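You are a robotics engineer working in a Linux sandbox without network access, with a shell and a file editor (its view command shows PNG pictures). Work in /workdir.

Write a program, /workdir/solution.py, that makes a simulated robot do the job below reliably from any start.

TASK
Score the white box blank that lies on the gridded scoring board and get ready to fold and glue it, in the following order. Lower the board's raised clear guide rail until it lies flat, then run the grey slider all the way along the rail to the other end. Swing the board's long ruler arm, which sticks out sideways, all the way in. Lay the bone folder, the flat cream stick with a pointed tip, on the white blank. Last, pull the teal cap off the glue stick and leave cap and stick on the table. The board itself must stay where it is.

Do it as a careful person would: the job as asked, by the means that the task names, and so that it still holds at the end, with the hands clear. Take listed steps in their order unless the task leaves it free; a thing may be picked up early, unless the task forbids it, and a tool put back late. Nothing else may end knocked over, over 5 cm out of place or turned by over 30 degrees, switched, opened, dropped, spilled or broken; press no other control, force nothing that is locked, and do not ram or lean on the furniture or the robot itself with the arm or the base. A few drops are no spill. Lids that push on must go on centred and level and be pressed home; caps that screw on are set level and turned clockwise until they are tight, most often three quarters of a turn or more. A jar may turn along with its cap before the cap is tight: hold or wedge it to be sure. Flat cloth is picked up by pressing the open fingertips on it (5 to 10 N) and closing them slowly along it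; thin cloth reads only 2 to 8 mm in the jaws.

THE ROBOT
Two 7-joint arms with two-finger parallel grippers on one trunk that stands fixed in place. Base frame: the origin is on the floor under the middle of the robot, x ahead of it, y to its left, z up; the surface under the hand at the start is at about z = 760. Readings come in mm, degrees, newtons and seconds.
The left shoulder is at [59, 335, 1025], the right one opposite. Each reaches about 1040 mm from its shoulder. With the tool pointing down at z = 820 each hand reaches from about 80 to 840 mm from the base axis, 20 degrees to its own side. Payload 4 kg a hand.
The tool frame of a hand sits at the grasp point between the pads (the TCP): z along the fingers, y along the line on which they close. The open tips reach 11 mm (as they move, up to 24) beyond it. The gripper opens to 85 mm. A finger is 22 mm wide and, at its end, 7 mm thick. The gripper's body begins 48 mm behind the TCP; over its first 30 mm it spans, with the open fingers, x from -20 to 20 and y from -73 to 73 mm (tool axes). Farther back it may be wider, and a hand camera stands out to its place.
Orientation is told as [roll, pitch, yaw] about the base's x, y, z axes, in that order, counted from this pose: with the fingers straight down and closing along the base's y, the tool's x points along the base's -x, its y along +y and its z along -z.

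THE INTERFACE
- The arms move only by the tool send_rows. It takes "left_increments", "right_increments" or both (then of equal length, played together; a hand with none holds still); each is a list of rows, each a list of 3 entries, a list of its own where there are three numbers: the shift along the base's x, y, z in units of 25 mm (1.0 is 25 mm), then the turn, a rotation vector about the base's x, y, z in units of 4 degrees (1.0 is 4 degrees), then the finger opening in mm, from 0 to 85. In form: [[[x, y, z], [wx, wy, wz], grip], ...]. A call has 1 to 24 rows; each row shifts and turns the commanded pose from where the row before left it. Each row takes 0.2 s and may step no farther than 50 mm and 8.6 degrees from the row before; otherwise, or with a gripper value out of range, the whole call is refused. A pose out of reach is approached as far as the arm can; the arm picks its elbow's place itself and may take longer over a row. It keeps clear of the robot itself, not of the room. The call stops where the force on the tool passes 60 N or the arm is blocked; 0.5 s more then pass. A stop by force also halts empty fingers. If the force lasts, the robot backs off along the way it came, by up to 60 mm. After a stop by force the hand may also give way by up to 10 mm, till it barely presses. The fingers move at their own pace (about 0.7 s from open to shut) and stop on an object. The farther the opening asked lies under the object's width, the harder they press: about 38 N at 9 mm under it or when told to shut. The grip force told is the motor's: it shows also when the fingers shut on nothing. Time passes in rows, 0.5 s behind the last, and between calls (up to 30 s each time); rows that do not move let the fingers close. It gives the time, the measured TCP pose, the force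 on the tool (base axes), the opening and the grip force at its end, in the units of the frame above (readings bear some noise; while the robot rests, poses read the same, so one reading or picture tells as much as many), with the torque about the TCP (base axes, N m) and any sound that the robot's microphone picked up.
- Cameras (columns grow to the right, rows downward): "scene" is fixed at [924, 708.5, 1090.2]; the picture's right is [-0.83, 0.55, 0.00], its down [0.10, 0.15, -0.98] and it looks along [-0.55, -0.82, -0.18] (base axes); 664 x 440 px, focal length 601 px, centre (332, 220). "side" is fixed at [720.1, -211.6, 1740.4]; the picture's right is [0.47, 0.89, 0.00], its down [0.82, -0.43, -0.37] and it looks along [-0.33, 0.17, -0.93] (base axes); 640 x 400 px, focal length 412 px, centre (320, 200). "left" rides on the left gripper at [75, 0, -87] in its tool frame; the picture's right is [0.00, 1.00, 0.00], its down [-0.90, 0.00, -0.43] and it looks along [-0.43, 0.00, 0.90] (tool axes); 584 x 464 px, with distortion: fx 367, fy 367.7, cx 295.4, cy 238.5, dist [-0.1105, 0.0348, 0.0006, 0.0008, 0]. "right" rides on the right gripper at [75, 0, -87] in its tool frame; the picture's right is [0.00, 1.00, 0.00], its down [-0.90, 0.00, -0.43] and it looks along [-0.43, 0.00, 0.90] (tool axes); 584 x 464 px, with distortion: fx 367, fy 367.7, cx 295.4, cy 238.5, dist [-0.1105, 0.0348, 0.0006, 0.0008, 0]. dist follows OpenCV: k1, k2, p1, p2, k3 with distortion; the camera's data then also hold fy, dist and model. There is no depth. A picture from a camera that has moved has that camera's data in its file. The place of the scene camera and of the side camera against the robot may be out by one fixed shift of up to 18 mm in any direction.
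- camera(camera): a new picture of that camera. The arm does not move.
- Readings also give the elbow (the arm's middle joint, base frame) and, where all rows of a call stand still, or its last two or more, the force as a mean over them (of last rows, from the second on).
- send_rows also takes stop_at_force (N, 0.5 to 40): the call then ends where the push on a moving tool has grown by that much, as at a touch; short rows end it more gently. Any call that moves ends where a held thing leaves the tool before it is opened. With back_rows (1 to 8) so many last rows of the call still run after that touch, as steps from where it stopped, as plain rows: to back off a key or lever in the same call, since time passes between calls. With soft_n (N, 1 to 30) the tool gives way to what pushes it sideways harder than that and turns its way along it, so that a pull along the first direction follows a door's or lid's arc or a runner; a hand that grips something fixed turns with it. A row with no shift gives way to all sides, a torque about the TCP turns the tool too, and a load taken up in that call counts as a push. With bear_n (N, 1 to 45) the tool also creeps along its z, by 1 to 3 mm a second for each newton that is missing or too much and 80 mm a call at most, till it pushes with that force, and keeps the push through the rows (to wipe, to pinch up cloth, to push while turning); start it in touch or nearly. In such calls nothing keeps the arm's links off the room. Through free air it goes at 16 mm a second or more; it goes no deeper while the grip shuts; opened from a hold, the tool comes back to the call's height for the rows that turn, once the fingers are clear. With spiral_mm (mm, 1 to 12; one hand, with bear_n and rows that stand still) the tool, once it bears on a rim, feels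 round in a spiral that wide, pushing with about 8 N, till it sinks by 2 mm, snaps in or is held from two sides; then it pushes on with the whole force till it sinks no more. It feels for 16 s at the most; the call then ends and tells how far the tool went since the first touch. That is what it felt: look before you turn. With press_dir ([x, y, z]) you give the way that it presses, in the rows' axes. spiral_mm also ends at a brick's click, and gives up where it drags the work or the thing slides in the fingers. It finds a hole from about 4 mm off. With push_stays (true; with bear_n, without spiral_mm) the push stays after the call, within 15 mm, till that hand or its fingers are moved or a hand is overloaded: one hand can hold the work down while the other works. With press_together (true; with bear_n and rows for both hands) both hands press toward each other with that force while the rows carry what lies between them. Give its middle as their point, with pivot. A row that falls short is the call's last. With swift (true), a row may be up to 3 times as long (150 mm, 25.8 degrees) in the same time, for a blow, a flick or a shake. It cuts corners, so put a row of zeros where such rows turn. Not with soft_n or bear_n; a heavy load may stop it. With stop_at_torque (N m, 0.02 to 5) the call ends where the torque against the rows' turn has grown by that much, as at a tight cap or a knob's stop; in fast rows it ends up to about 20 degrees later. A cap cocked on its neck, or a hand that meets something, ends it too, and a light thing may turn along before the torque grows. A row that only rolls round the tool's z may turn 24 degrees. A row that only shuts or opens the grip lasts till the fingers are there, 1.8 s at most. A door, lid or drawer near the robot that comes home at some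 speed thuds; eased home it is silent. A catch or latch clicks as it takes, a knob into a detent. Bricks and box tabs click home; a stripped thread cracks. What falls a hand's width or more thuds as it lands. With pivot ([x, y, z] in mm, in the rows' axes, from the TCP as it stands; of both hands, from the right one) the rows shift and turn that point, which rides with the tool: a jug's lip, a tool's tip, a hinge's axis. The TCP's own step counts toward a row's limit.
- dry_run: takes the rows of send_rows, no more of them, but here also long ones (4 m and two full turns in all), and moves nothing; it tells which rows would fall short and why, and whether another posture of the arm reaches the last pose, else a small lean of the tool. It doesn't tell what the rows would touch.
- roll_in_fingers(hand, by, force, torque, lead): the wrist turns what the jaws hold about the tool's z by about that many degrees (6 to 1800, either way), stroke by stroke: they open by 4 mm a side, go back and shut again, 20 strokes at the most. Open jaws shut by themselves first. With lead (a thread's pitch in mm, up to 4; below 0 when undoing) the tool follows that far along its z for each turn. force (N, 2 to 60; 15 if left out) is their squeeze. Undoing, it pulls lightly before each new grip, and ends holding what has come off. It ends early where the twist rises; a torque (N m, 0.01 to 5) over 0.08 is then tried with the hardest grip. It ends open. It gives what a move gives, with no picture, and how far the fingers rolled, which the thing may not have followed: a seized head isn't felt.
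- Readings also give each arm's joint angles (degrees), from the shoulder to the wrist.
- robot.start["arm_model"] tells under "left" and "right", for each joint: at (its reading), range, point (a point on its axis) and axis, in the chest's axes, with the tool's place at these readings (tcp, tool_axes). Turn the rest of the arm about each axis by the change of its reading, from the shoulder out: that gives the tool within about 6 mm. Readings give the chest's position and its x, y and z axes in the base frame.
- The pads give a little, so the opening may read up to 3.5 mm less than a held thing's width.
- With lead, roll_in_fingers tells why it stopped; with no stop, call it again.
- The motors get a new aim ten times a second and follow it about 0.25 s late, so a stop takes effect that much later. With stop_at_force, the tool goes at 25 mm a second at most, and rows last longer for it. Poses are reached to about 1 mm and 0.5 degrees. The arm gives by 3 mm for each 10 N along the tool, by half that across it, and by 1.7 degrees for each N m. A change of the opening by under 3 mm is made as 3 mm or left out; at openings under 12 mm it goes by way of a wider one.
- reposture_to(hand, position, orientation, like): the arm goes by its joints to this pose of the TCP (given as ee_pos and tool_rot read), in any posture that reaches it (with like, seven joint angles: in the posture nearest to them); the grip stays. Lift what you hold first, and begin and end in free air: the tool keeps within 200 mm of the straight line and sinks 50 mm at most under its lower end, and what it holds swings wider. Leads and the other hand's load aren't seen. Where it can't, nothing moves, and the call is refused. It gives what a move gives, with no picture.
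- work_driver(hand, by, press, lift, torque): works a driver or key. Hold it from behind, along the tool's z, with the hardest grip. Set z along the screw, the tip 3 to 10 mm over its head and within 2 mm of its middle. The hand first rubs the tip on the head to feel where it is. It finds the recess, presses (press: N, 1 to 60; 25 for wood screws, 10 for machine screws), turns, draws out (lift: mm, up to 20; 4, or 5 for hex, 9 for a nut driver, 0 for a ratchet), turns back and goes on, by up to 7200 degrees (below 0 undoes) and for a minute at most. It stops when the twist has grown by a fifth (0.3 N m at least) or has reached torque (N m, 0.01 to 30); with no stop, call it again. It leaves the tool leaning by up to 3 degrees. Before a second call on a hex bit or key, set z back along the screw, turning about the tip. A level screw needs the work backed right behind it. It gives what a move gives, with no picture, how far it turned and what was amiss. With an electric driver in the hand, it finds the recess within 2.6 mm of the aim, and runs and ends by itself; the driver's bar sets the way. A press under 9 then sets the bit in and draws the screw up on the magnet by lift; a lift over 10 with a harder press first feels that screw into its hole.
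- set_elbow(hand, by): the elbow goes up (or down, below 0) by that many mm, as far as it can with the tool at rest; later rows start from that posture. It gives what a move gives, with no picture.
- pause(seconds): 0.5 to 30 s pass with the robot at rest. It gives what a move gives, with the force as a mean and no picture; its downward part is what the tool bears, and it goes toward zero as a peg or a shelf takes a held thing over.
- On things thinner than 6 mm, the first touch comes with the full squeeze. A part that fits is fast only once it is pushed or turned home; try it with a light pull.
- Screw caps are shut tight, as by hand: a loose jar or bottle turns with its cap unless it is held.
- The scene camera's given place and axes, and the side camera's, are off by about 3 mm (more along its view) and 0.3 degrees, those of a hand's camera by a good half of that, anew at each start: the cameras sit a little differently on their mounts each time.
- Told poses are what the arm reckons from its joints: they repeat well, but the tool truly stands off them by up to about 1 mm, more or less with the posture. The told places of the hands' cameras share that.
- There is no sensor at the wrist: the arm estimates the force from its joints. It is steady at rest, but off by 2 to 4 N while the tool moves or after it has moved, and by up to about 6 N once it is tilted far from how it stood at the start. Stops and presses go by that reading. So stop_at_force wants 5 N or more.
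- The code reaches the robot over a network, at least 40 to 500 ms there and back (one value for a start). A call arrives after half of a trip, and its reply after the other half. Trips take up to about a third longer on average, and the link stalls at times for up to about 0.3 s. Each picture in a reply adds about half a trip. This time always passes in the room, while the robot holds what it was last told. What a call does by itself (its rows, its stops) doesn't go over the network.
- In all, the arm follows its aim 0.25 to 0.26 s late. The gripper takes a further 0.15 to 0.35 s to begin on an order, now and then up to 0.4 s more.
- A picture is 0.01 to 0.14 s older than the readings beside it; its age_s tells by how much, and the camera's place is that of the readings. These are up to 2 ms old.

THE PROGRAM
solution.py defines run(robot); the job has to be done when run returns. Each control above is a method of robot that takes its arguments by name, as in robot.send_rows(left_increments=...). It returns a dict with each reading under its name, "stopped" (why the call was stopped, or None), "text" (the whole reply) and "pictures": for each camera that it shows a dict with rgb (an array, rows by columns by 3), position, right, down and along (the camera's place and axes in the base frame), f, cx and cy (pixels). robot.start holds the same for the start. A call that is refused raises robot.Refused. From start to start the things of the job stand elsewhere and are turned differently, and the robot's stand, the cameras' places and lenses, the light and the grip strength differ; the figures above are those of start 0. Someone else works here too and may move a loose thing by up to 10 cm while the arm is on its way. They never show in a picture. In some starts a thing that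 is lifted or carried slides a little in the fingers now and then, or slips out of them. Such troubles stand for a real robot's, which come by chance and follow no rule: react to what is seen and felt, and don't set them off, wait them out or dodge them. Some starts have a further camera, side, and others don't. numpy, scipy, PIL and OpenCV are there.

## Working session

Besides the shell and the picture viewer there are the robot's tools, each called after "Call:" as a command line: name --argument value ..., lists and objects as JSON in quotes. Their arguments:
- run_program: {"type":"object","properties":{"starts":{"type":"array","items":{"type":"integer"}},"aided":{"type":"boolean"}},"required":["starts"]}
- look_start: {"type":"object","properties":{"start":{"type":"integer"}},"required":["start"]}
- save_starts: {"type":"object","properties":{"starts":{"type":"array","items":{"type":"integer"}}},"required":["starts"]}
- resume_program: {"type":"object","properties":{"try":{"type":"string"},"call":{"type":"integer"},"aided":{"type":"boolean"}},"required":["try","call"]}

Start 0 reads:
time_s: 0.0
left_ee_pos: [428.7, 166.1, 1103.8]
left_tool_rot: [0.0, 0.0, 0.0]
left_wrist_force: [0.0, 0.0, 0.0]
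left_ft_torque: [0.0, 0.0, 0.0]
left_opening: 85.3
left_finger_force: 0.0
left_joint angles: [-10.0, 17.7, -47.3, 80.6, 12.9, 87.2, 143.4]
left_elbow: [181.1, 359.1, 1427.0]
right_ee_pos: [435.0, -148.5, 1048.0]
right_tool_rot: [0.0, 0.0, 0.0]
right_wrist_force: [0.0, 0.0, 0.0]
right_ft_torque: [0.0, 0.0, 0.0]
right_opening: 85.3
right_finger_force: 0.0
right_joint angles: [-4.4, 20.3, -42.5, 87.1, 13.8, 78.1, 140.8]
right_elbow: [201.0, -347.9, 1421.0]
chest position: [-0.0, -0.2, 1024.7]
chest axes: [[1.0, -0.0002, 0.0], [0.0002, 1.0, 0.0], [0.0, 0.0, 1.0]]
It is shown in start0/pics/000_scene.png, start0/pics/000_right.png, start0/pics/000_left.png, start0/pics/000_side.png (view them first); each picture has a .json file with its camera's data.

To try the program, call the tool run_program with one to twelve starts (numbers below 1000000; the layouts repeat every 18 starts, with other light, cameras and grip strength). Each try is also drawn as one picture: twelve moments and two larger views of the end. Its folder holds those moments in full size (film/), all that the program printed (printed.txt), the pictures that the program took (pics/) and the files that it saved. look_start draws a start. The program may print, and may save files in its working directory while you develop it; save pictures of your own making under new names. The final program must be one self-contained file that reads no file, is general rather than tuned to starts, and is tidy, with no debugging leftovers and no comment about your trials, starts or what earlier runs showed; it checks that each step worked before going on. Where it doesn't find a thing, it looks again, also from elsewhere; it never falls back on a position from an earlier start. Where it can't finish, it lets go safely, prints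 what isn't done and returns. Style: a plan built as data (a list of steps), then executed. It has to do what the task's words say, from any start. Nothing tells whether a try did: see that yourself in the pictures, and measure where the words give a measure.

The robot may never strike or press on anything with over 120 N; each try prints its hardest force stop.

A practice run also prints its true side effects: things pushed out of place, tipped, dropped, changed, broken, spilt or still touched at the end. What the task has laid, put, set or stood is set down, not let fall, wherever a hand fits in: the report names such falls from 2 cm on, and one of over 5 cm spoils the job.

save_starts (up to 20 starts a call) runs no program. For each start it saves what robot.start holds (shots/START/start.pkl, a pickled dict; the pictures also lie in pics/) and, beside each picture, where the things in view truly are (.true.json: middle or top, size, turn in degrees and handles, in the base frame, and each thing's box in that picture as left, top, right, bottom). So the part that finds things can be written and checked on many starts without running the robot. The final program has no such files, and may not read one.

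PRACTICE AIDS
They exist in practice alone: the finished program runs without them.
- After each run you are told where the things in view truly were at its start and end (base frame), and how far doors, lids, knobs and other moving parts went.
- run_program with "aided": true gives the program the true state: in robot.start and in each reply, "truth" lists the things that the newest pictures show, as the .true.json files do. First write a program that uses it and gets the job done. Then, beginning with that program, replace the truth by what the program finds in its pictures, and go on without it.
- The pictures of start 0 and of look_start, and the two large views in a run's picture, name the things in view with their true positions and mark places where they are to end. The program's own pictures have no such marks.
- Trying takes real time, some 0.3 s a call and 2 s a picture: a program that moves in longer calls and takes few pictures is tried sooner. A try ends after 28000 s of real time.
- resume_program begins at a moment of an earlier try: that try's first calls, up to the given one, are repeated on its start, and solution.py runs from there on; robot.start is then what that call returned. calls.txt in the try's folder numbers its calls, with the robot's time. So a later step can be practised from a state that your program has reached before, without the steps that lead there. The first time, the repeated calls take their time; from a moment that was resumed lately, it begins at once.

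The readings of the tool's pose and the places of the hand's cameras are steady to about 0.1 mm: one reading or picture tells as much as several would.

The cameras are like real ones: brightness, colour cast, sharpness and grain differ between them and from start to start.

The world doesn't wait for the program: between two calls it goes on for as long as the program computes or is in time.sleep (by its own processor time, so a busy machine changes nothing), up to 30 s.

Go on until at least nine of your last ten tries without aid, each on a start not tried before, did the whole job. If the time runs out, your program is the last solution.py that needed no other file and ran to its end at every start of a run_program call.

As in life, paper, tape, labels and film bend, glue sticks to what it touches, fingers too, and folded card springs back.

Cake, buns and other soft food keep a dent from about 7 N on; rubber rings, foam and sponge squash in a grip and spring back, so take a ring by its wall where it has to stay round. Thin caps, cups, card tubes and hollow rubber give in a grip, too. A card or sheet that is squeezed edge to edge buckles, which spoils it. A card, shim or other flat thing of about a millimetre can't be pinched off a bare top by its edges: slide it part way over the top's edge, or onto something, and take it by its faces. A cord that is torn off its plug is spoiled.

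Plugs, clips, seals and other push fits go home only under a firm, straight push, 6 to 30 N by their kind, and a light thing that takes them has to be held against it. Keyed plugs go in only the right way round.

```bash
cd /workdir; ls -laR . | head -50; cat start0/pics/*.json; nproc; free -g; python3 -V
```

```text
.:
total 16
drwxr-xr-x  4 agent agent 4096 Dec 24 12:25 .
drwxr-xr-x 22 root  root  4096 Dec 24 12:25 ..
drwxr-xr-x  2 agent agent 4096 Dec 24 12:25 pics
drwxr-xr-x  3 agent agent 4096 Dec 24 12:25 start0

./pics:
total 8
drwxr-xr-x 2 agent agent 4096 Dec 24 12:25 .
drwxr-xr-x 4 agent agent 4096 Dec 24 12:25 ..

./start0:
total 12
drwxr-xr-x 3 agent agent 4096 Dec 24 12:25 .
drwxr-xr-x 4 agent agent 4096 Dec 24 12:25 ..
drwxr-xr-x 2 agent agent 4096 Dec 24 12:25 pics

./start0/pics:
total 1680
drwxr-xr-x 2 agent agent   4096 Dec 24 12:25 .
drwxr-xr-x 3 agent agent   4096 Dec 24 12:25 ..
-rw-r--r-- 1 agent agent    271 Jan  1  1970 000_left.json
-rw-r--r-- 1 agent agent 414768 Jan  1  1970 000_left.png
-rw-r--r-- 1 agent agent    271 Jan  1  1970 000_right.json
-rw-r--r-- 1 agent agent 344953 Jan  1  1970 000_right.png
-rw-r--r-- 1 agent agent    196 Jan  1  1970 000_scene.json
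-rw-r--r-- 1 agent agent 424968 Jan  1  1970 000_scene.png
-rw-r--r-- 1 agent agent    195 Jan  1  1970 000_side.json
-rw-r--r-- 1 agent agent 500502 Jan  1  1970 000_side.png
{"position": [352.9, 165.8, 1190.8], "right": [0.0011, 1.0, 0.0012], "down": [0.9022, -0.0015, 0.4314], "along": [0.4314, 0.0006, -0.9022], "f": 367.0, "cx": 295.4, "cy": 238.5, "fy": 367.7, "dist": [-0.1105, 0.0348, 0.0006, 0.0008, 0], "model": "radial", "age_s": 0.047}{"position": [359.5, -148.4, 1135.7], "right": [0.0012, 1.0, 0.0017], "down": [0.9026, -0.0018, 0.4305], "along": [0.4305, 0.001, -0.9026], "f": 367.0, "cx": 295.4, "cy": 238.5, "fy": 367.7, "dist": [-0.1105, 0.0348, 0.0006, 0.0008, 0], "model": "radial", "age_s": 0.023}{"position": [924.0, 708.5, 1090.2], "right": [-0.8321, 0.5546, 0.0], "down": [0.0998, 0.1497, -0.9837], "along": [-0.5455, -0.8185, -0.1799], "f": 600.8, "cx": 332.0, "cy": 220.0, "age_s": 0.065}{"position": [720.1, -211.6, 1740.4], "right": [0.4653, 0.8852, 0.0], "down": [0.8221, -0.4321, -0.3708], "along": [-0.3283, 0.1725, -0.9287], "f": 411.8, "cx": 320.0, "cy": 200.0, "age_s": 0.11}2
               total        used        free      shared  buff/cache   available
Mem:               3           0           3           0           0           3
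Swap:              0           0           0
Python 3.13.15
```

View /workdir/start0/pics/000_scene.png

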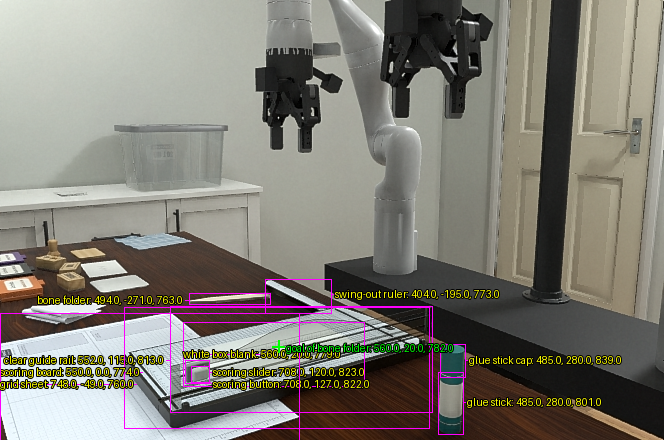

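View /workdir/start0/pics/000_right.png

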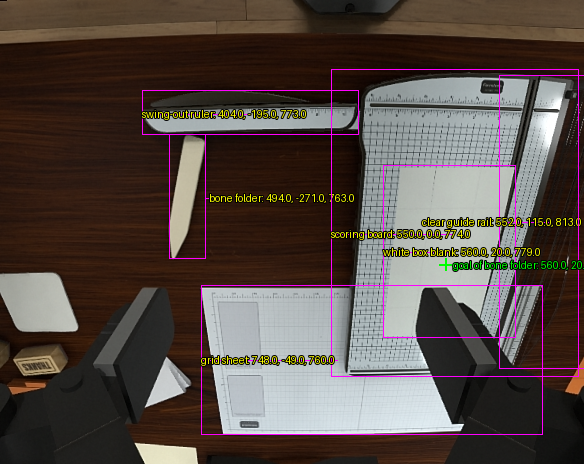

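View /workdir/start0/pics/000_left.png

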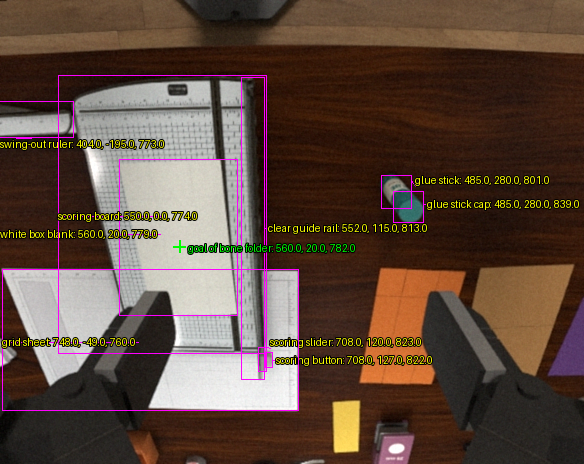

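View /workdir/start0/pics/000_side.png

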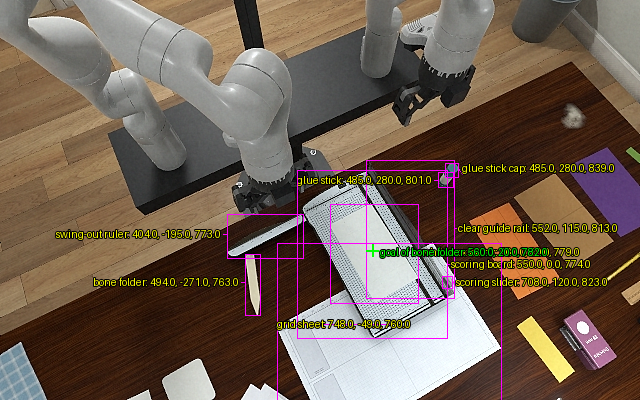

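Call:
save_starts --starts '[0,1,2,3,4,5,6,7,8,9,10,11,12,13,14,15,16,17]'

```text
shots/0: start.pkl, pics/000_scene.true.json, pics/000_right.true.json, pics/000_left.true.json, pics/000_side.true.json
shots/1: start.pkl, pics/000_scene.true.json, pics/000_right.true.json, pics/000_left.true.json, pics/000_side.true.json
shots/2: start.pkl, pics/000_scene.true.json, pics/000_right.true.json, pics/000_left.true.json, pics/000_side.true.json
shots/3: start.pkl, pics/000_scene.true.json, pics/000_right.true.json, pics/000_left.true.json, pics/000_side.true.json
shots/4: start.pkl, pics/000_scene.true.json, pics/000_right.true.json, pics/000_left.true.json, pics/000_side.true.json
shots/5: start.pkl, pics/000_scene.true.json, pics/000_right.true.json, pics/000_left.true.json, pics/000_side.true.json
shots/6: start.pkl, pics/000_scene.true.json, pics/000_right.true.json, pics/000_left.true.json, pics/000_side.true.json
shots/7: start.pkl, pics/000_scene.true.json, pics/000_right.true.json, pics/000_left.true.json, pics/000_side.true.json
shots/8: start.pkl, pics/000_scene.true.json, pics/000_right.true.json, pics/000_left.true.json, pics/000_side.true.json
shots/9: start.pkl, pics/000_scene.true.json, pics/000_right.true.json, pics/000_left.true.json, pics/000_side.true.json
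shots/10: start.pkl, pics/000_scene.true.json, pics/000_right.true.json, pics/000_left.true.json, pics/000_side.true.json
shots/11: start.pkl, pics/000_scene.true.json, pics/000_right.true.json, pics/000_left.true.json, pics/000_side.true.json
shots/12: start.pkl, pics/000_scene.true.json, pics/000_right.true.json, pics/000_left.true.json, pics/000_side.true.json
shots/13: start.pkl, pics/000_scene.true.json, pics/000_right.true.json, pics/000_left.true.json, pics/000_side.true.json
shots/14: start.pkl, pics/000_scene.true.json, pics/000_right.true.json, pics/000_left.true.json, pics/000_side.true.json
shots/15: start.pkl, pics/000_scene.true.json, pics/000_right.true.json, pics/000_left.true.json, pics/000_side.true.json
shots/16: start.pkl, pics/000_scene.true.json, pics/000_right.true.json, pics/000_left.true.json, pics/000_side.true.json
shots/17: start.pkl, pics/000_scene.true.json, pics/000_right.true.json, pics/000_left.true.json, pics/000_side.true.json
```

```bash
cd /workdir; ls -R shots/0 shots/1; cat shots/0/pics/000_side.true.json; echo; python3 -c "
import pickle
s=pickle.load(open('shots/0/start.pkl','rb'))
for k,v in s.items():
    if k=='pictures':
        for c,p in v.items(): print(c,{a:(b.shape if a=='rgb' else b) for a,b in p.items()})
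    else: print(k,':',v)
"; pip list 2>/dev/null
```

```text
shots/0:
pics
start.pkl

shots/0/pics:
000_left.json
000_left.png
000_left.true.json
000_right.json
000_right.png
000_right.true.json
000_scene.json
000_scene.png
000_scene.true.json
000_side.json
000_side.png
000_side.true.json

shots/1:
pics
start.pkl

shots/1/pics:
000_left.json
000_left.png
000_left.true.json
000_right.json
000_right.png
000_right.true.json
000_scene.json
000_scene.png
000_scene.true.json
000_side.json
000_side.png
000_side.true.json
{"time_s": 0.0, "things": [{"name": "clear guide rail", "centre": [552.0, 115.0, 813.0], "handles": [[573.0, 117.0, 847.0]], "moves": "turns", "axis": [-1.0, 0.0, 0.0], "pivot": [393.0, 116.0, 784.0], "now": 91.0, "shut_open": [0.0, 92.0], "box": [366, 160, 454, 298]}, {"name": "scoring slider", "centre": [708.0, 120.0, 823.0], "handles": [[708.0, 124.0, 822.0]], "moves": "slides", "axis": [-1.0, 0.0, 0.0], "now": 0.0, "shut_open": [0.0, 305.0], "box": [442, 276, 452, 288]}, {"name": "swing-out ruler", "centre": [404.0, -195.0, 773.0], "handles": [[404.0, -242.0, 773.0]], "moves": "turns", "axis": [0.0, 0.0, 1.0], "pivot": [405.0, -108.0, 770.0], "now": 0.0, "shut_open": [88.0, 0.0], "box": [227, 214, 303, 258]}, {"name": "bone folder", "centre": [494.0, -271.0, 763.0], "size": [147.0, 22.0, 6.0], "yaw": -17.0, "tilt": 0, "foot_top_z": [760.0, 766.0], "box": [245, 254, 260, 315]}, {"name": "white box blank", "centre": [560.0, 20.0, 779.0], "corners": [[669.0, -38.0, 779.0], [667.0, 82.0, 779.0], [451.0, 78.0, 779.0], [453.0, -43.0, 779.0]], "top_z": 780.0, "own_corners": [[451.0, 78.0, 779.0], [453.0, -43.0, 779.0], [669.0, -38.0, 779.0], [667.0, 82.0, 779.0]], "lies_open": 1.0, "box": [330, 204, 418, 303]}, {"name": "glue stick", "centre": [485.0, 280.0, 801.0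], "size": [24.0, 24.0, 83.0], "yaw": -90.0, "tilt": 0, "foot_top_z": [760.0, 843.0], "box": [438, 172, 453, 187]}, {"name": "glue stick cap", "centre": [485.0, 280.0, 839.0], "size": [24.0, 24.0, 26.0], "yaw": -90.0, "tilt": 0, "foot_top_z": [826.0, 852.0], "box": [445, 163, 458, 177]}, {"name": "scoring board", "centre": [550.0, 0.0, 774.0], "size": [240.0, 377.0, 28.0], "yaw": -90.0, "tilt": 0, "foot_top_z": [760.0, 788.0], "box": [297, 170, 447, 338]}, {"name": "scoring button", "centre": [708.0, 127.0, 822.0], "moves": "slides", "axis": [0.0, -1.0, 0.02], "now": -0.0, "shut_open": [0.0, 2.0]}, {"name": "grid sheet", "centre": [748.0, -49.0, 760.0], "corners": [[888.0, -265.0, 760.0], [888.0, 167.0, 760.0], [608.0, 167.0, 760.0], [608.0, -265.0, 760.0]], "top_z": 760.0, "own_corners": [[608.0, 167.0, 760.0], [608.0, -265.0, 760.0], [888.0, -265.0, 760.0], [888.0, 167.0, 760.0]], "lies_open": 1.0, "box": [277, 243, 501, 400]}]}
stopped : None
text : time_s: 0.0
left_ee_pos: [428.7, 166.1, 1103.8]
left_tool_rot: [0.0, 0.0, 0.0]
left_wrist_force: [0.0, 0.0, 0.0]
left_ft_torque: [0.0, 0.0, 0.0]
left_opening: 85.3
left_finger_force: 0.0
left_joint angles: [-10.0, 17.7, -47.3, 80.6, 12.9, 87.2, 143.4]
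left_elbow: [181.1, 359.1, 1427.0]
right_ee_pos: [435.0, -148.5, 1048.0]
right_tool_rot: [0.0, 0.0, 0.0]
right_wrist_force: [0.0, 0.0, 0.0]
right_ft_torque: [0.0, 0.0, 0.0]
right_opening: 85.3
right_finger_force: 0.0
right_joint angles: [-4.4, 20.3, -42.5, 87.1, 13.8, 78.1, 140.8]
right_elbow: [201.0, -347.9, 1421.0]
chest position: [-0.0, -0.2, 1024.7]
chest axes: [[1.0, -0.0002, 0.0], [0.0002, 1.0, 0.0], [0.0, 0.0, 1.0]]
time_s : 0.0
left_ee_pos : [428.7, 166.1, 1103.8]
left_tool_rot : [0.0, 0.0, 0.0]
left_wrist_force : [0.0, 0.0, 0.0]
left_ft_torque : [0.0, 0.0, 0.0]
left_opening : 85.3
left_finger_force : 0.0
left_joint angles : [-10.0, 17.7, -47.3, 80.6, 12.9, 87.2, 143.4]
left_elbow : [181.1, 359.1, 1427.0]
right_ee_pos : [435.0, -148.5, 1048.0]
right_tool_rot : [0.0, 0.0, 0.0]
right_wrist_force : [0.0, 0.0, 0.0]
right_ft_torque : [0.0, 0.0, 0.0]
right_opening : 85.3
right_finger_force : 0.0
right_joint angles : [-4.4, 20.3, -42.5, 87.1, 13.8, 78.1, 140.8]
right_elbow : [201.0, -347.9, 1421.0]
chest position : [-0.0, -0.2, 1024.7]
chest axes : [[1.0, -0.0002, 0.0], [0.0002, 1.0, 0.0], [0.0, 0.0, 1.0]]
scene {'position': array([ 924. ,  708.5, 1090.2]), 'right': array([-0.8321,  0.5546,  0.    ]), 'down': array([ 0.0998,  0.1497, -0.9837]), 'along': array([-0.5455, -0.8185, -0.1799]), 'f': 600.8, 'cx': 332.0, 'cy': 220.0, 'age_s': 0.065, 'rgb': (440, 664, 3)}
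right {'position': array([ 359.5, -148.4, 1135.7]), 'right': array([0.0012, 1.    , 0.0017]), 'down': array([ 0.9026, -0.0018,  0.4305]), 'along': array([ 0.4305,  0.001 , -0.9026]), 'f': 367.0, 'cx': 295.4, 'cy': 238.5, 'fy': 367.7, 'dist': array([-0.1105,  0.0348,  0.0006,  0.0008,  0.    ]), 'model': 'radial', 'age_s': 0.023, 'rgb': (464, 584, 3)}
left {'position': array([ 352.9,  165.8, 1190.8]), 'right': array([0.0011, 1.    , 0.0012]), 'down': array([ 0.9022, -0.0015,  0.4314]), 'along': array([ 4.314e-01,  6.000e-04, -9.022e-01]), 'f': 367.0, 'cx': 295.4, 'cy': 238.5, 'fy': 367.7, 'dist': array([-0.1105,  0.0348,  0.0006,  0.0008,  0.    ]), 'model': 'radial', 'age_s': 0.047, 'rgb': (464, 584, 3)}
side {'position': array([ 720.1, -211.6, 1740.4]), 'right': array([0.4653, 0.8852, 0.    ]), 'down': array([ 0.8221, -0.4321, -0.3708]), 'along': array([-0.3283,  0.1725, -0.9287]), 'f': 411.8, 'cx': 320.0, 'cy': 200.0, 'age_s': 0.11, 'rgb': (400, 640, 3)}
arm_model : {'left': {'at': [-9.96, 17.73, -47.32, 80.61, 12.94, 87.21, 143.4], 'range': [[-175.0, 175.0], [-126.0, 126.0], [-175.0, 175.0], [2.0, 145.0], [-175.0, 175.0], [-117.0, 117.0], [-175.0, 175.0]], 'point': [[60.0, 330.0, -128.4], [59.1, 335.3, 0.0], [121.1, 352.7, 200.4], [180.5, 358.7, 402.2], [344.0, 229.6, 393.6], [428.8, 166.3, 388.5], [428.8, 166.1, 221.0]], 'axis': [[0.0, 0.0, -1.0], [-0.173, 0.9849, 0.0], [0.2999, 0.0527, 0.9525], [0.5724, 0.7889, -0.2238], [0.8019, -0.5955, -0.0483], [0.5962, 0.8028, -0.0001], [0.0003, -0.0003, -1.0]], 'slides': [False, False, False, False, False, False, False], 'tcp': [428.8, 166.1, 79.0], 'tool_axes': [[-1.0, -0.0001, -0.0003], [-0.0001, 1.0, -0.0003], [0.0003, -0.0003, -1.0]]}, 'right': {'at': [-4.44, 20.26, -42.53, 87.05, 13.82, 78.1, 140.82], 'range': [[-175.0, 175.0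], [-126.0, 126.0], [-175.0, 175.0], [2.0, 145.0], [-175.0, 175.0], [-117.0, 117.0], [-175.0, 175.0]], 'point': [[60.0, -330.0, -128.4], [59.6, -335.4, 0.0], [131.7, -347.4, 197.4], [200.7, -348.0, 396.2], [355.1, -214.2, 354.7], [435.3, -148.6, 332.8], [435.1, -148.4, 165.3]], 'axis': [[0.0, 0.0, 1.0], [0.0775, 0.997, 0.0], [-0.3452, 0.0268, -0.9381], [-0.5751, 0.7839, 0.234], [-0.7585, -0.6181, 0.2066], [-0.6317, 0.7752, 0.0004], [0.0006, 0.0, 1.0]], 'slides': [False, False, False, False, False, False, False], 'tcp': [435.0, -148.4, 23.3], 'tool_axes': [[-1.0, 0.0, 0.0006], [0.0, 1.0, 0.0], [-0.0006, 0.0, -1.0]]}}
```

```bash
cd /workdir; cat > truth.py <<'E'
import json,glob,pickle
def truth(s):
    d={}
    for f in sorted(glob.glob(f'shots/{s}/pics/*.true.json')):
        for t in json.load(open(f))['things']:
            d.setdefault(t['name'],t)
    return d
def start(s): return pickle.load(open(f'shots/{s}/start.pkl','rb'))
E
python3 -c "
from truth import *
for s in range(18):
    d=truth(s); st=start(s)
    print('==',s,list(st['pictures']),st['left_ee_pos'],st['left_tool_rot'],st['right_ee_pos'],st['right_tool_rot'],st['chest position'],st['chest axes'][0])
    for n,t in d.items():
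        if n in('grid sheet','scoring button'): continue
        print('  ',n[:14],t['centre'],*[t[k] for k in ('size','yaw','pivot','axis','now') if k in t])
"
```

```text
== 0 ['scene', 'right', 'left', 'side'] [428.7, 166.1, 1103.8] [0.0, 0.0, 0.0] [435.0, -148.5, 1048.0] [0.0, 0.0, 0.0] [-0.0, -0.2, 1024.7] [1.0, -0.0002, 0.0]
   clear guide ra [552.0, 115.0, 813.0] [393.0, 116.0, 784.0] [-1.0, 0.0, 0.0] 91.0
   scoring slider [708.0, 120.0, 823.0] [-1.0, 0.0, 0.0] 0.0
   swing-out rule [404.0, -195.0, 773.0] [405.0, -108.0, 770.0] [0.0, 0.0, 1.0] 0.0
   bone folder [494.0, -271.0, 763.0] [147.0, 22.0, 6.0] -17.0
   white box blan [560.0, 20.0, 779.0]
   glue stick [485.0, 280.0, 801.0] [24.0, 24.0, 83.0] -90.0
   glue stick cap [485.0, 280.0, 839.0] [24.0, 24.0, 26.0] -90.0
   scoring board [550.0, 0.0, 774.0] [240.0, 377.0, 28.0] -90.0
== 1 ['scene', 'right', 'left', 'side'] [507.7, 193.1, 1053.1] [-0.1, 0.1, 0.2] [437.0, -143.0, 1062.6] [0.0, -0.1, 0.0] [-0.1, -0.1, 1024.7] [1.0, -0.0002, 0.0]
   clear guide ra [552.0, 115.0, 813.0] [393.0, 116.0, 784.0] [-1.0, 0.0, 0.0] 91.0
   scoring slider [708.0, 120.0, 823.0] [-1.0, 0.0, 0.0] 0.0
   swing-out rule [404.0, -195.0, 773.0] [405.0, -108.0, 770.0] [0.0, 0.0, 1.0] 0.0
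   bone folder [570.0, -363.0, 763.0] [147.0, 22.0, 6.0] 63.0
   white box blan [560.0, 20.0, 779.0]
   glue stick [485.0, 280.0, 801.0] [24.0, 24.0, 83.0] -90.0
   glue stick cap [485.0, 280.0, 839.0] [24.0, 24.0, 26.0] -90.0
   scoring board [550.0, 0.0, 774.0] [240.0, 377.0, 28.0] -90.0
   orange box bla [715.0, 335.0, 760.0]
== 2 ['scene', 'right', 'left', 'side'] [404.6, 217.5, 1120.9] [0.0, 0.1, -0.1] [421.5, -184.4, 1107.8] [0.1, -0.1, -0.1] [0.0, -0.1, 1024.8] [1.0, 0.0, 0.0]
   clear guide ra [502.0, 115.0, 813.0] [343.0, 116.0, 784.0] [-1.0, 0.0, 0.0] 91.0
   scoring slider [658.0, 120.0, 823.0] [-1.0, 0.0, 0.0] 0.0
   swing-out rule [354.0, -195.0, 773.0] [355.0, -108.0, 770.0] [0.0, 0.0, 1.0] 0.0
   bone folder [419.0, -457.0, 763.0] [147.0, 22.0, 6.0] -41.0
   white box blan [510.0, 20.0, 779.0]
   glue stick [435.0, 280.0, 801.0] [24.0, 24.0, 83.0] -90.0
   glue stick cap [435.0, 280.0, 839.0] [24.0, 24.0, 26.0] -90.0
   scoring board [500.0, 0.0, 774.0] [240.0, 377.0, 28.0] -90.0
== 3 ['scene', 'right', 'left', 'side'] [484.2, 246.7, 1039.3] [0.0, 0.0, 0.0] [415.5, -196.9, 1080.4] [0.1, 0.0, 0.0] [0.0, -0.1, 1024.8] [1.0, -0.0002, 0.0]
   clear guide ra [502.0, 115.0, 813.0] [343.0, 116.0, 784.0] [-1.0, 0.0, 0.0] 91.0
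   scoring slider [658.0, 120.0, 823.0] [-1.0, 0.0, 0.0] 0.0
   swing-out rule [354.0, -195.0, 773.0] [355.0, -108.0, 770.0] [0.0, 0.0, 1.0] 0.0
   bone folder [341.0, -400.0, 763.0] [147.0, 22.0, 6.0] -169.0
   white box blan [510.0, 20.0, 779.0]
   glue stick [435.0, 280.0, 801.0] [24.0, 24.0, 83.0] -90.0
   glue stick cap [435.0, 280.0, 839.0] [24.0, 24.0, 26.0] -90.0
   orange box bla [665.0, 335.0, 760.0]
   scoring board [500.0, 0.0, 774.0] [240.0, 377.0, 28.0] -90.0
   scored card ba [660.0, 495.0, 760.0]
== 4 ['scene', 'right', 'left', 'side'] [501.4, 208.8, 1037.7] [0.1, 0.0, -0.1] [441.9, -126.7, 1083.6] [0.1, 0.0, 0.0] [0.0, 0.1, 1024.7] [1.0, -0.0002, 0.0]
   clear guide ra [602.0, 115.0, 813.0] [443.0, 116.0, 784.0] [-1.0, 0.0, 0.0] 91.0
   scoring slider [758.0, 120.0, 823.0] [-1.0, 0.0, 0.0] 0.0
   swing-out rule [454.0, -195.0, 773.0] [455.0, -108.0, 770.0] [0.0, 0.0, 1.0] 0.0
   bone folder [569.0, -247.0, 763.0] [147.0, 22.0, 6.0] -47.0
   white box blan [610.0, 20.0, 779.0]
   glue stick [535.0, 280.0, 801.0] [24.0, 24.0, 83.0] -90.0
   glue stick cap [535.0, 280.0, 839.0] [24.0, 24.0, 26.0] -90.0
   scoring board [600.0, 0.0, 774.0] [240.0, 377.0, 28.0] -90.0
   orange box bla [765.0, 335.0, 760.0]
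== 5 ['scene', 'right', 'left', 'side'] [420.4, 186.3, 1068.7] [0.0, 0.0, 0.0] [384.9, -251.8, 1125.7] [0.2, -0.1, 0.0] [-0.0, 0.1, 1024.9] [1.0, 0.0, 0.0]
   clear guide ra [552.0, 65.0, 813.0] [393.0, 66.0, 784.0] [-1.0, 0.0, 0.0] 91.0
   scoring slider [708.0, 70.0, 823.0] [-1.0, 0.0, 0.0] 0.0
   swing-out rule [404.0, -245.0, 773.0] [405.0, -158.0, 770.0] [0.0, 0.0, 1.0] 0.0
   bone folder [545.0, -470.0, 763.0] [147.0, 22.0, 6.0] 177.0
   white box blan [560.0, -30.0, 779.0]
   glue stick [485.0, 230.0, 801.0] [24.0, 24.0, 83.0] -90.0
   glue stick cap [485.0, 230.0, 839.0] [24.0, 24.0, 26.0] -90.0
   scoring board [550.0, -50.0, 774.0] [240.0, 377.0, 28.0] -90.0
   orange box bla [715.0, 285.0, 760.0]
== 6 ['scene', 'right', 'left', 'side'] [439.4, 135.4, 1120.2] [0.0, 0.0, 0.0] [400.9, -226.2, 1096.7] [-0.1, -0.1, 0.0] [-0.1, -0.2, 1024.7] [1.0, 0.0, 0.0]
   clear guide ra [502.0, 65.0, 813.0] [343.0, 66.0, 784.0] [-1.0, 0.0, 0.0] 91.0
   scoring slider [658.0, 70.0, 823.0] [-1.0, 0.0, 0.0] 0.0
   swing-out rule [354.0, -245.0, 773.0] [355.0, -158.0, 770.0] [0.0, 0.0, 1.0] 0.0
   bone folder [405.0, -410.0, 763.0] [147.0, 22.0, 6.0] 17.0
   white box blan [510.0, -30.0, 779.0]
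   glue stick [435.0, 230.0, 801.0] [24.0, 24.0, 83.0] -90.0
   glue stick cap [435.0, 230.0, 839.0] [24.0, 24.0, 26.0] -90.0
   scoring board [500.0, -50.0, 774.0] [240.0, 377.0, 28.0] -90.0
== 7 ['scene', 'right', 'left', 'side'] [409.2, 209.6, 1112.7] [0.0, 0.0, 0.0] [508.9, -191.1, 1044.9] [0.0, 0.1, -0.1] [-0.1, 0.2, 1024.9] [1.0, 0.0, 0.0]
   clear guide ra [602.0, 115.0, 813.0] [443.0, 116.0, 784.0] [-1.0, 0.0, 0.0] 91.0
   scoring slider [758.0, 120.0, 823.0] [-1.0, 0.0, 0.0] 0.0
   swing-out rule [454.0, -195.0, 773.0] [455.0, -108.0, 770.0] [0.0, 0.0, 1.0] 0.0
   bone folder [558.0, -326.0, 763.0] [147.0, 22.0, 6.0] 80.0
   white box blan [610.0, 20.0, 779.0]
   glue stick [535.0, 280.0, 801.0] [24.0, 24.0, 83.0] -90.0
   glue stick cap [535.0, 280.0, 839.0] [24.0, 24.0, 26.0] -90.0
   scoring board [600.0, 0.0, 774.0] [240.0, 377.0, 28.0] -90.0
   folded paper s [817.0, -351.0, 769.0]
   pulpboard coas [685.0, -490.0, 761.0] [93.0, 93.0, 2.0] -88.0
   paper offcut [805.0, -371.0, 760.0]
   folded scrap p [814.0, -362.0, 763.0]
== 8 ['scene', 'right', 'left', 'side'] [512.7, 179.9, 1026.9] [0.0, -0.1, 0.0] [485.3, -243.9, 1030.5] [0.0, 0.0, 0.0] [0.0, 0.0, 1025.0] [1.0, -0.0002, 0.0]
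   clear guide ra [602.0, 115.0, 813.0] [443.0, 116.0, 784.0] [-1.0, 0.0, 0.0] 91.0
   scoring slider [758.0, 120.0, 823.0] [-1.0, 0.0, 0.0] 0.0
   swing-out rule [454.0, -195.0, 773.0] [455.0, -108.0, 770.0] [0.0, 0.0, 1.0] 0.0
   bone folder [633.0, -365.0, 763.0] [147.0, 22.0, 6.0] -75.0
   white box blan [610.0, 20.0, 779.0]
   glue stick [535.0, 280.0, 801.0] [24.0, 24.0, 83.0] -90.0
   glue stick cap [535.0, 280.0, 839.0] [24.0, 24.0, 26.0] -90.0
   scoring board [600.0, 0.0, 774.0] [240.0, 377.0, 28.0] -90.0
   orange box bla [765.0, 335.0, 760.0]
   pulpboard coas [685.0, -490.0, 761.0] [93.0, 93.0, 2.0] -88.0
   folded paper s [817.0, -351.0, 769.0]
   paper offcut [805.0, -371.0, 760.0]
   folded scrap p [813.0, -362.0, 763.0]
== 9 ['scene', 'right', 'left', 'side'] [507.2, 195.9, 1049.7] [0.0, 0.0, 0.0] [434.2, -152.3, 1121.8] [0.0, -0.1, -0.1] [0.0, 0.0, 1024.7] [1.0, -0.0002, 0.0]
   clear guide ra [502.0, 115.0, 813.0] [343.0, 116.0, 784.0] [-1.0, 0.0, 0.0] 91.0
   scoring slider [658.0, 120.0, 823.0] [-1.0, 0.0, 0.0] 0.0
   swing-out rule [354.0, -195.0, 773.0] [355.0, -108.0, 770.0] [0.0, 0.0, 1.0] 0.0
   bone folder [485.0, -314.0, 763.0] [147.0, 22.0, 6.0] 111.0
   white box blan [510.0, 20.0, 779.0]
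   glue stick [435.0, 280.0, 801.0] [24.0, 24.0, 83.0] -90.0
   glue stick cap [435.0, 280.0, 839.0] [24.0, 24.0, 26.0] -90.0
   scoring board [500.0, 0.0, 774.0] [240.0, 377.0, 28.0] -90.0
   orange box bla [665.0, 335.0, 760.0]
   scored card ba [660.0, 495.0, 760.0]
== 10 ['scene', 'right', 'left', 'side'] [515.9, 170.9, 1045.4] [-0.1, -0.1, -0.1] [434.5, -150.7, 1098.1] [0.0, 0.0, -0.1] [-0.2, -0.1, 1024.8] [1.0, -0.0002, 0.0]
   clear guide ra [552.0, 115.0, 813.0] [393.0, 116.0, 784.0] [-1.0, 0.0, 0.0] 91.0
   scoring slider [708.0, 120.0, 823.0] [-1.0, 0.0, 0.0] 0.0
   swing-out rule [404.0, -195.0, 773.0] [405.0, -108.0, 770.0] [0.0, 0.0, 1.0] 0.0
   bone folder [500.0, -399.0, 763.0] [147.0, 22.0, 6.0] 73.0
   white box blan [560.0, 20.0, 779.0]
   glue stick [485.0, 280.0, 801.0] [24.0, 24.0, 83.0] -90.0
   glue stick cap [485.0, 280.0, 839.0] [24.0, 24.0, 26.0] -90.0
   scoring board [550.0, 0.0, 774.0] [240.0, 377.0, 28.0] -90.0
   orange box bla [715.0, 335.0, 760.0]
== 11 ['scene', 'right', 'left', 'side'] [420.9, 185.1, 1075.3] [0.0, 0.0, 0.0] [509.1, -190.1, 1046.8] [0.0, 0.0, 0.0] [0.0, 0.1, 1024.9] [1.0, -0.0002, 0.0]
   clear guide ra [552.0, 115.0, 813.0] [393.0, 116.0, 784.0] [-1.0, 0.0, 0.0] 91.0
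   scoring slider [708.0, 120.0, 823.0] [-1.0, 0.0, 0.0] 0.0
   swing-out rule [404.0, -195.0, 773.0] [405.0, -108.0, 770.0] [0.0, 0.0, 1.0] 0.0
   bone folder [516.0, -268.0, 763.0] [147.0, 22.0, 6.0] 37.0
   white box blan [560.0, 20.0, 779.0]
   glue stick [485.0, 280.0, 801.0] [24.0, 24.0, 83.0] -90.0
   glue stick cap [485.0, 280.0, 839.0] [24.0, 24.0, 26.0] -90.0
   scoring board [550.0, 0.0, 774.0] [240.0, 377.0, 28.0] -90.0
   folded paper s [767.0, -351.0, 769.0]
   folded scrap p [763.0, -362.0, 763.0]
   paper offcut [755.0, -371.0, 760.0]
   pulpboard coas [635.0, -490.0, 761.0] [93.0, 93.0, 2.0] -88.0
== 12 ['scene', 'right', 'left', 'side'] [421.4, 183.9, 1107.3] [0.0, 0.0, 0.0] [406.4, -216.3, 1104.9] [0.0, -0.1, 0.0] [-0.0, -0.0, 1024.8] [1.0, 0.0, 0.0]
   clear guide ra [602.0, 65.0, 813.0] [443.0, 66.0, 784.0] [-1.0, 0.0, 0.0] 91.0
   scoring slider [758.0, 70.0, 823.0] [-1.0, 0.0, 0.0] 0.0
   swing-out rule [454.0, -245.0, 773.0] [455.0, -158.0, 770.0] [0.0, 0.0, 1.0] 0.0
   bone folder [620.0, -374.0, 763.0] [147.0, 22.0, 6.0] -104.0
   white box blan [610.0, -30.0, 779.0]
   glue stick [535.0, 230.0, 801.0] [24.0, 24.0, 83.0] -90.0
   glue stick cap [535.0, 230.0, 839.0] [24.0, 24.0, 26.0] -90.0
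   scoring board [600.0, -50.0, 774.0] [240.0, 377.0, 28.0] -90.0
== 13 ['scene', 'right', 'left', 'side'] [431.9, 157.5, 1117.7] [0.0, 0.0, 0.1] [421.7, -182.9, 1123.2] [0.0, 0.0, -0.1] [-0.0, 0.0, 1024.9] [1.0, -0.0002, 0.0]
   clear guide ra [552.0, 115.0, 813.0] [393.0, 116.0, 784.0] [-1.0, 0.0, 0.0] 91.0
   scoring slider [708.0, 120.0, 823.0] [-1.0, 0.0, 0.0] 0.0
   swing-out rule [404.0, -195.0, 773.0] [405.0, -108.0, 770.0] [0.0, 0.0, 1.0] 0.0
   bone folder [517.0, -396.0, 763.0] [147.0, 22.0, 6.0] -8.0
   white box blan [560.0, 20.0, 779.0]
   glue stick [485.0, 280.0, 801.0] [24.0, 24.0, 83.0] -90.0
   glue stick cap [485.0, 280.0, 839.0] [24.0, 24.0, 26.0] -90.0
   scoring board [550.0, 0.0, 774.0] [240.0, 377.0, 28.0] -90.0
== 14 ['scene', 'right', 'left', 'side'] [398.7, 229.1, 1126.6] [0.0, 0.0, 0.1] [436.3, -145.2, 1053.9] [0.0, 0.0, 0.0] [-0.0, -0.1, 1024.7] [1.0, -0.0002, 0.0]
   clear guide ra [552.0, 165.0, 813.0] [393.0, 166.0, 784.0] [-1.0, 0.0, 0.0] 91.0
   scoring slider [708.0, 170.0, 823.0] [-1.0, 0.0, 0.0] 0.0
   swing-out rule [404.0, -145.0, 773.0] [405.0, -58.0, 770.0] [0.0, 0.0, 1.0] 0.0
   bone folder [537.0, -314.0, 763.0] [147.0, 22.0, 6.0] 112.0
   white box blan [560.0, 70.0, 779.0]
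   glue stick [485.0, 330.0, 801.0] [24.0, 24.0, 83.0] -90.0
   glue stick cap [485.0, 330.0, 839.0] [24.0, 24.0, 26.0] -90.0
   scoring board [550.0, 50.0, 774.0] [240.0, 377.0, 28.0] -90.0
== 15 ['scene', 'right', 'left', 'side'] [508.9, 191.0, 1037.2] [0.0, 0.0, 0.0] [464.8, -281.5, 1026.0] [0.0, 0.0, 0.0] [-0.1, 0.1, 1024.7] [1.0, -0.0002, 0.0]
   clear guide ra [602.0, 65.0, 813.0] [443.0, 66.0, 784.0] [-1.0, 0.0, 0.0] 91.0
   scoring slider [758.0, 70.0, 823.0] [-1.0, 0.0, 0.0] 0.0
   swing-out rule [454.0, -245.0, 773.0] [455.0, -158.0, 770.0] [0.0, 0.0, 1.0] 0.0
   bone folder [576.0, -473.0, 763.0] [147.0, 22.0, 6.0] 94.0
   white box blan [610.0, -30.0, 779.0]
   glue stick [535.0, 230.0, 801.0] [24.0, 24.0, 83.0] -90.0
   glue stick cap [535.0, 230.0, 839.0] [24.0, 24.0, 26.0] -90.0
   scoring board [600.0, -50.0, 774.0] [240.0, 377.0, 28.0] -90.0
   orange box bla [765.0, 285.0, 760.0]
   pulpboard coas [685.0, -540.0, 761.0] [93.0, 93.0, 2.0] -88.0
== 16 ['scene', 'right', 'left', 'side'] [499.8, 211.3, 1035.7] [0.0, 0.1, 0.0] [439.8, -134.6, 1071.4] [0.0, 0.0, 0.0] [-0.1, -0.0, 1024.8] [1.0, 0.0, 0.0]
   clear guide ra [552.0, 115.0, 813.0] [393.0, 116.0, 784.0] [-1.0, 0.0, 0.0] 91.0
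   scoring slider [708.0, 120.0, 823.0] [-1.0, 0.0, 0.0] 0.0
   swing-out rule [404.0, -195.0, 773.0] [405.0, -108.0, 770.0] [0.0, 0.0, 1.0] 0.0
   bone folder [475.0, -316.0, 763.0] [147.0, 22.0, 6.0] 161.0
   white box blan [560.0, 20.0, 779.0]
   glue stick [485.0, 280.0, 801.0] [24.0, 24.0, 83.0] -90.0
   glue stick cap [485.0, 280.0, 839.0] [24.0, 24.0, 26.0] -90.0
   scoring board [550.0, 0.0, 774.0] [240.0, 377.0, 28.0] -90.0
   orange box bla [715.0, 335.0, 760.0]
   scored card ba [710.0, 495.0, 760.0]
== 17 ['scene', 'right', 'left', 'side'] [426.2, 171.9, 1079.1] [0.0, 0.0, -0.1] [421.9, -182.2, 1091.4] [0.1, 0.0, 0.0] [-0.0, 0.1, 1024.8] [1.0, -0.0002, 0.0]
   clear guide ra [552.0, 115.0, 813.0] [393.0, 116.0, 784.0] [-1.0, 0.0, 0.0] 91.0
   scoring slider [708.0, 120.0, 823.0] [-1.0, 0.0, 0.0] 0.0
   swing-out rule [404.0, -195.0, 773.0] [405.0, -108.0, 770.0] [0.0, 0.0, 1.0] 0.0
   bone folder [561.0, -277.0, 763.0] [147.0, 22.0, 6.0] 112.0
   white box blan [560.0, 20.0, 779.0]
   glue stick [485.0, 280.0, 801.0] [24.0, 24.0, 83.0] -90.0
   glue stick cap [485.0, 280.0, 839.0] [24.0, 24.0, 26.0] -90.0
   scoring board [550.0, 0.0, 774.0] [240.0, 377.0, 28.0] -90.0
```

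```bash
cd /workdir; mkdir -p v; python3 -c "
from truth import *
import numpy as np, cv2
for cam in ['left','right','scene']:
  for k in range(2):
    ims=[]
    for s in range(k*9,k*9+9):
        im=start(s)['pictures'][cam]['rgb'].copy()
        im=cv2.resize(im,(584,464))
        cv2.putText(im,str(s),(5,25),0,0.9,(255,255,0),2)
        ims.append(im)
    m=np.vstack([np.hstack(ims[i*3:i*3+3]) for i in range(3)])
    cv2.imwrite(f'v/{cam}{k}.png',m[...,::-1])
"
```

```text
(no output)
```

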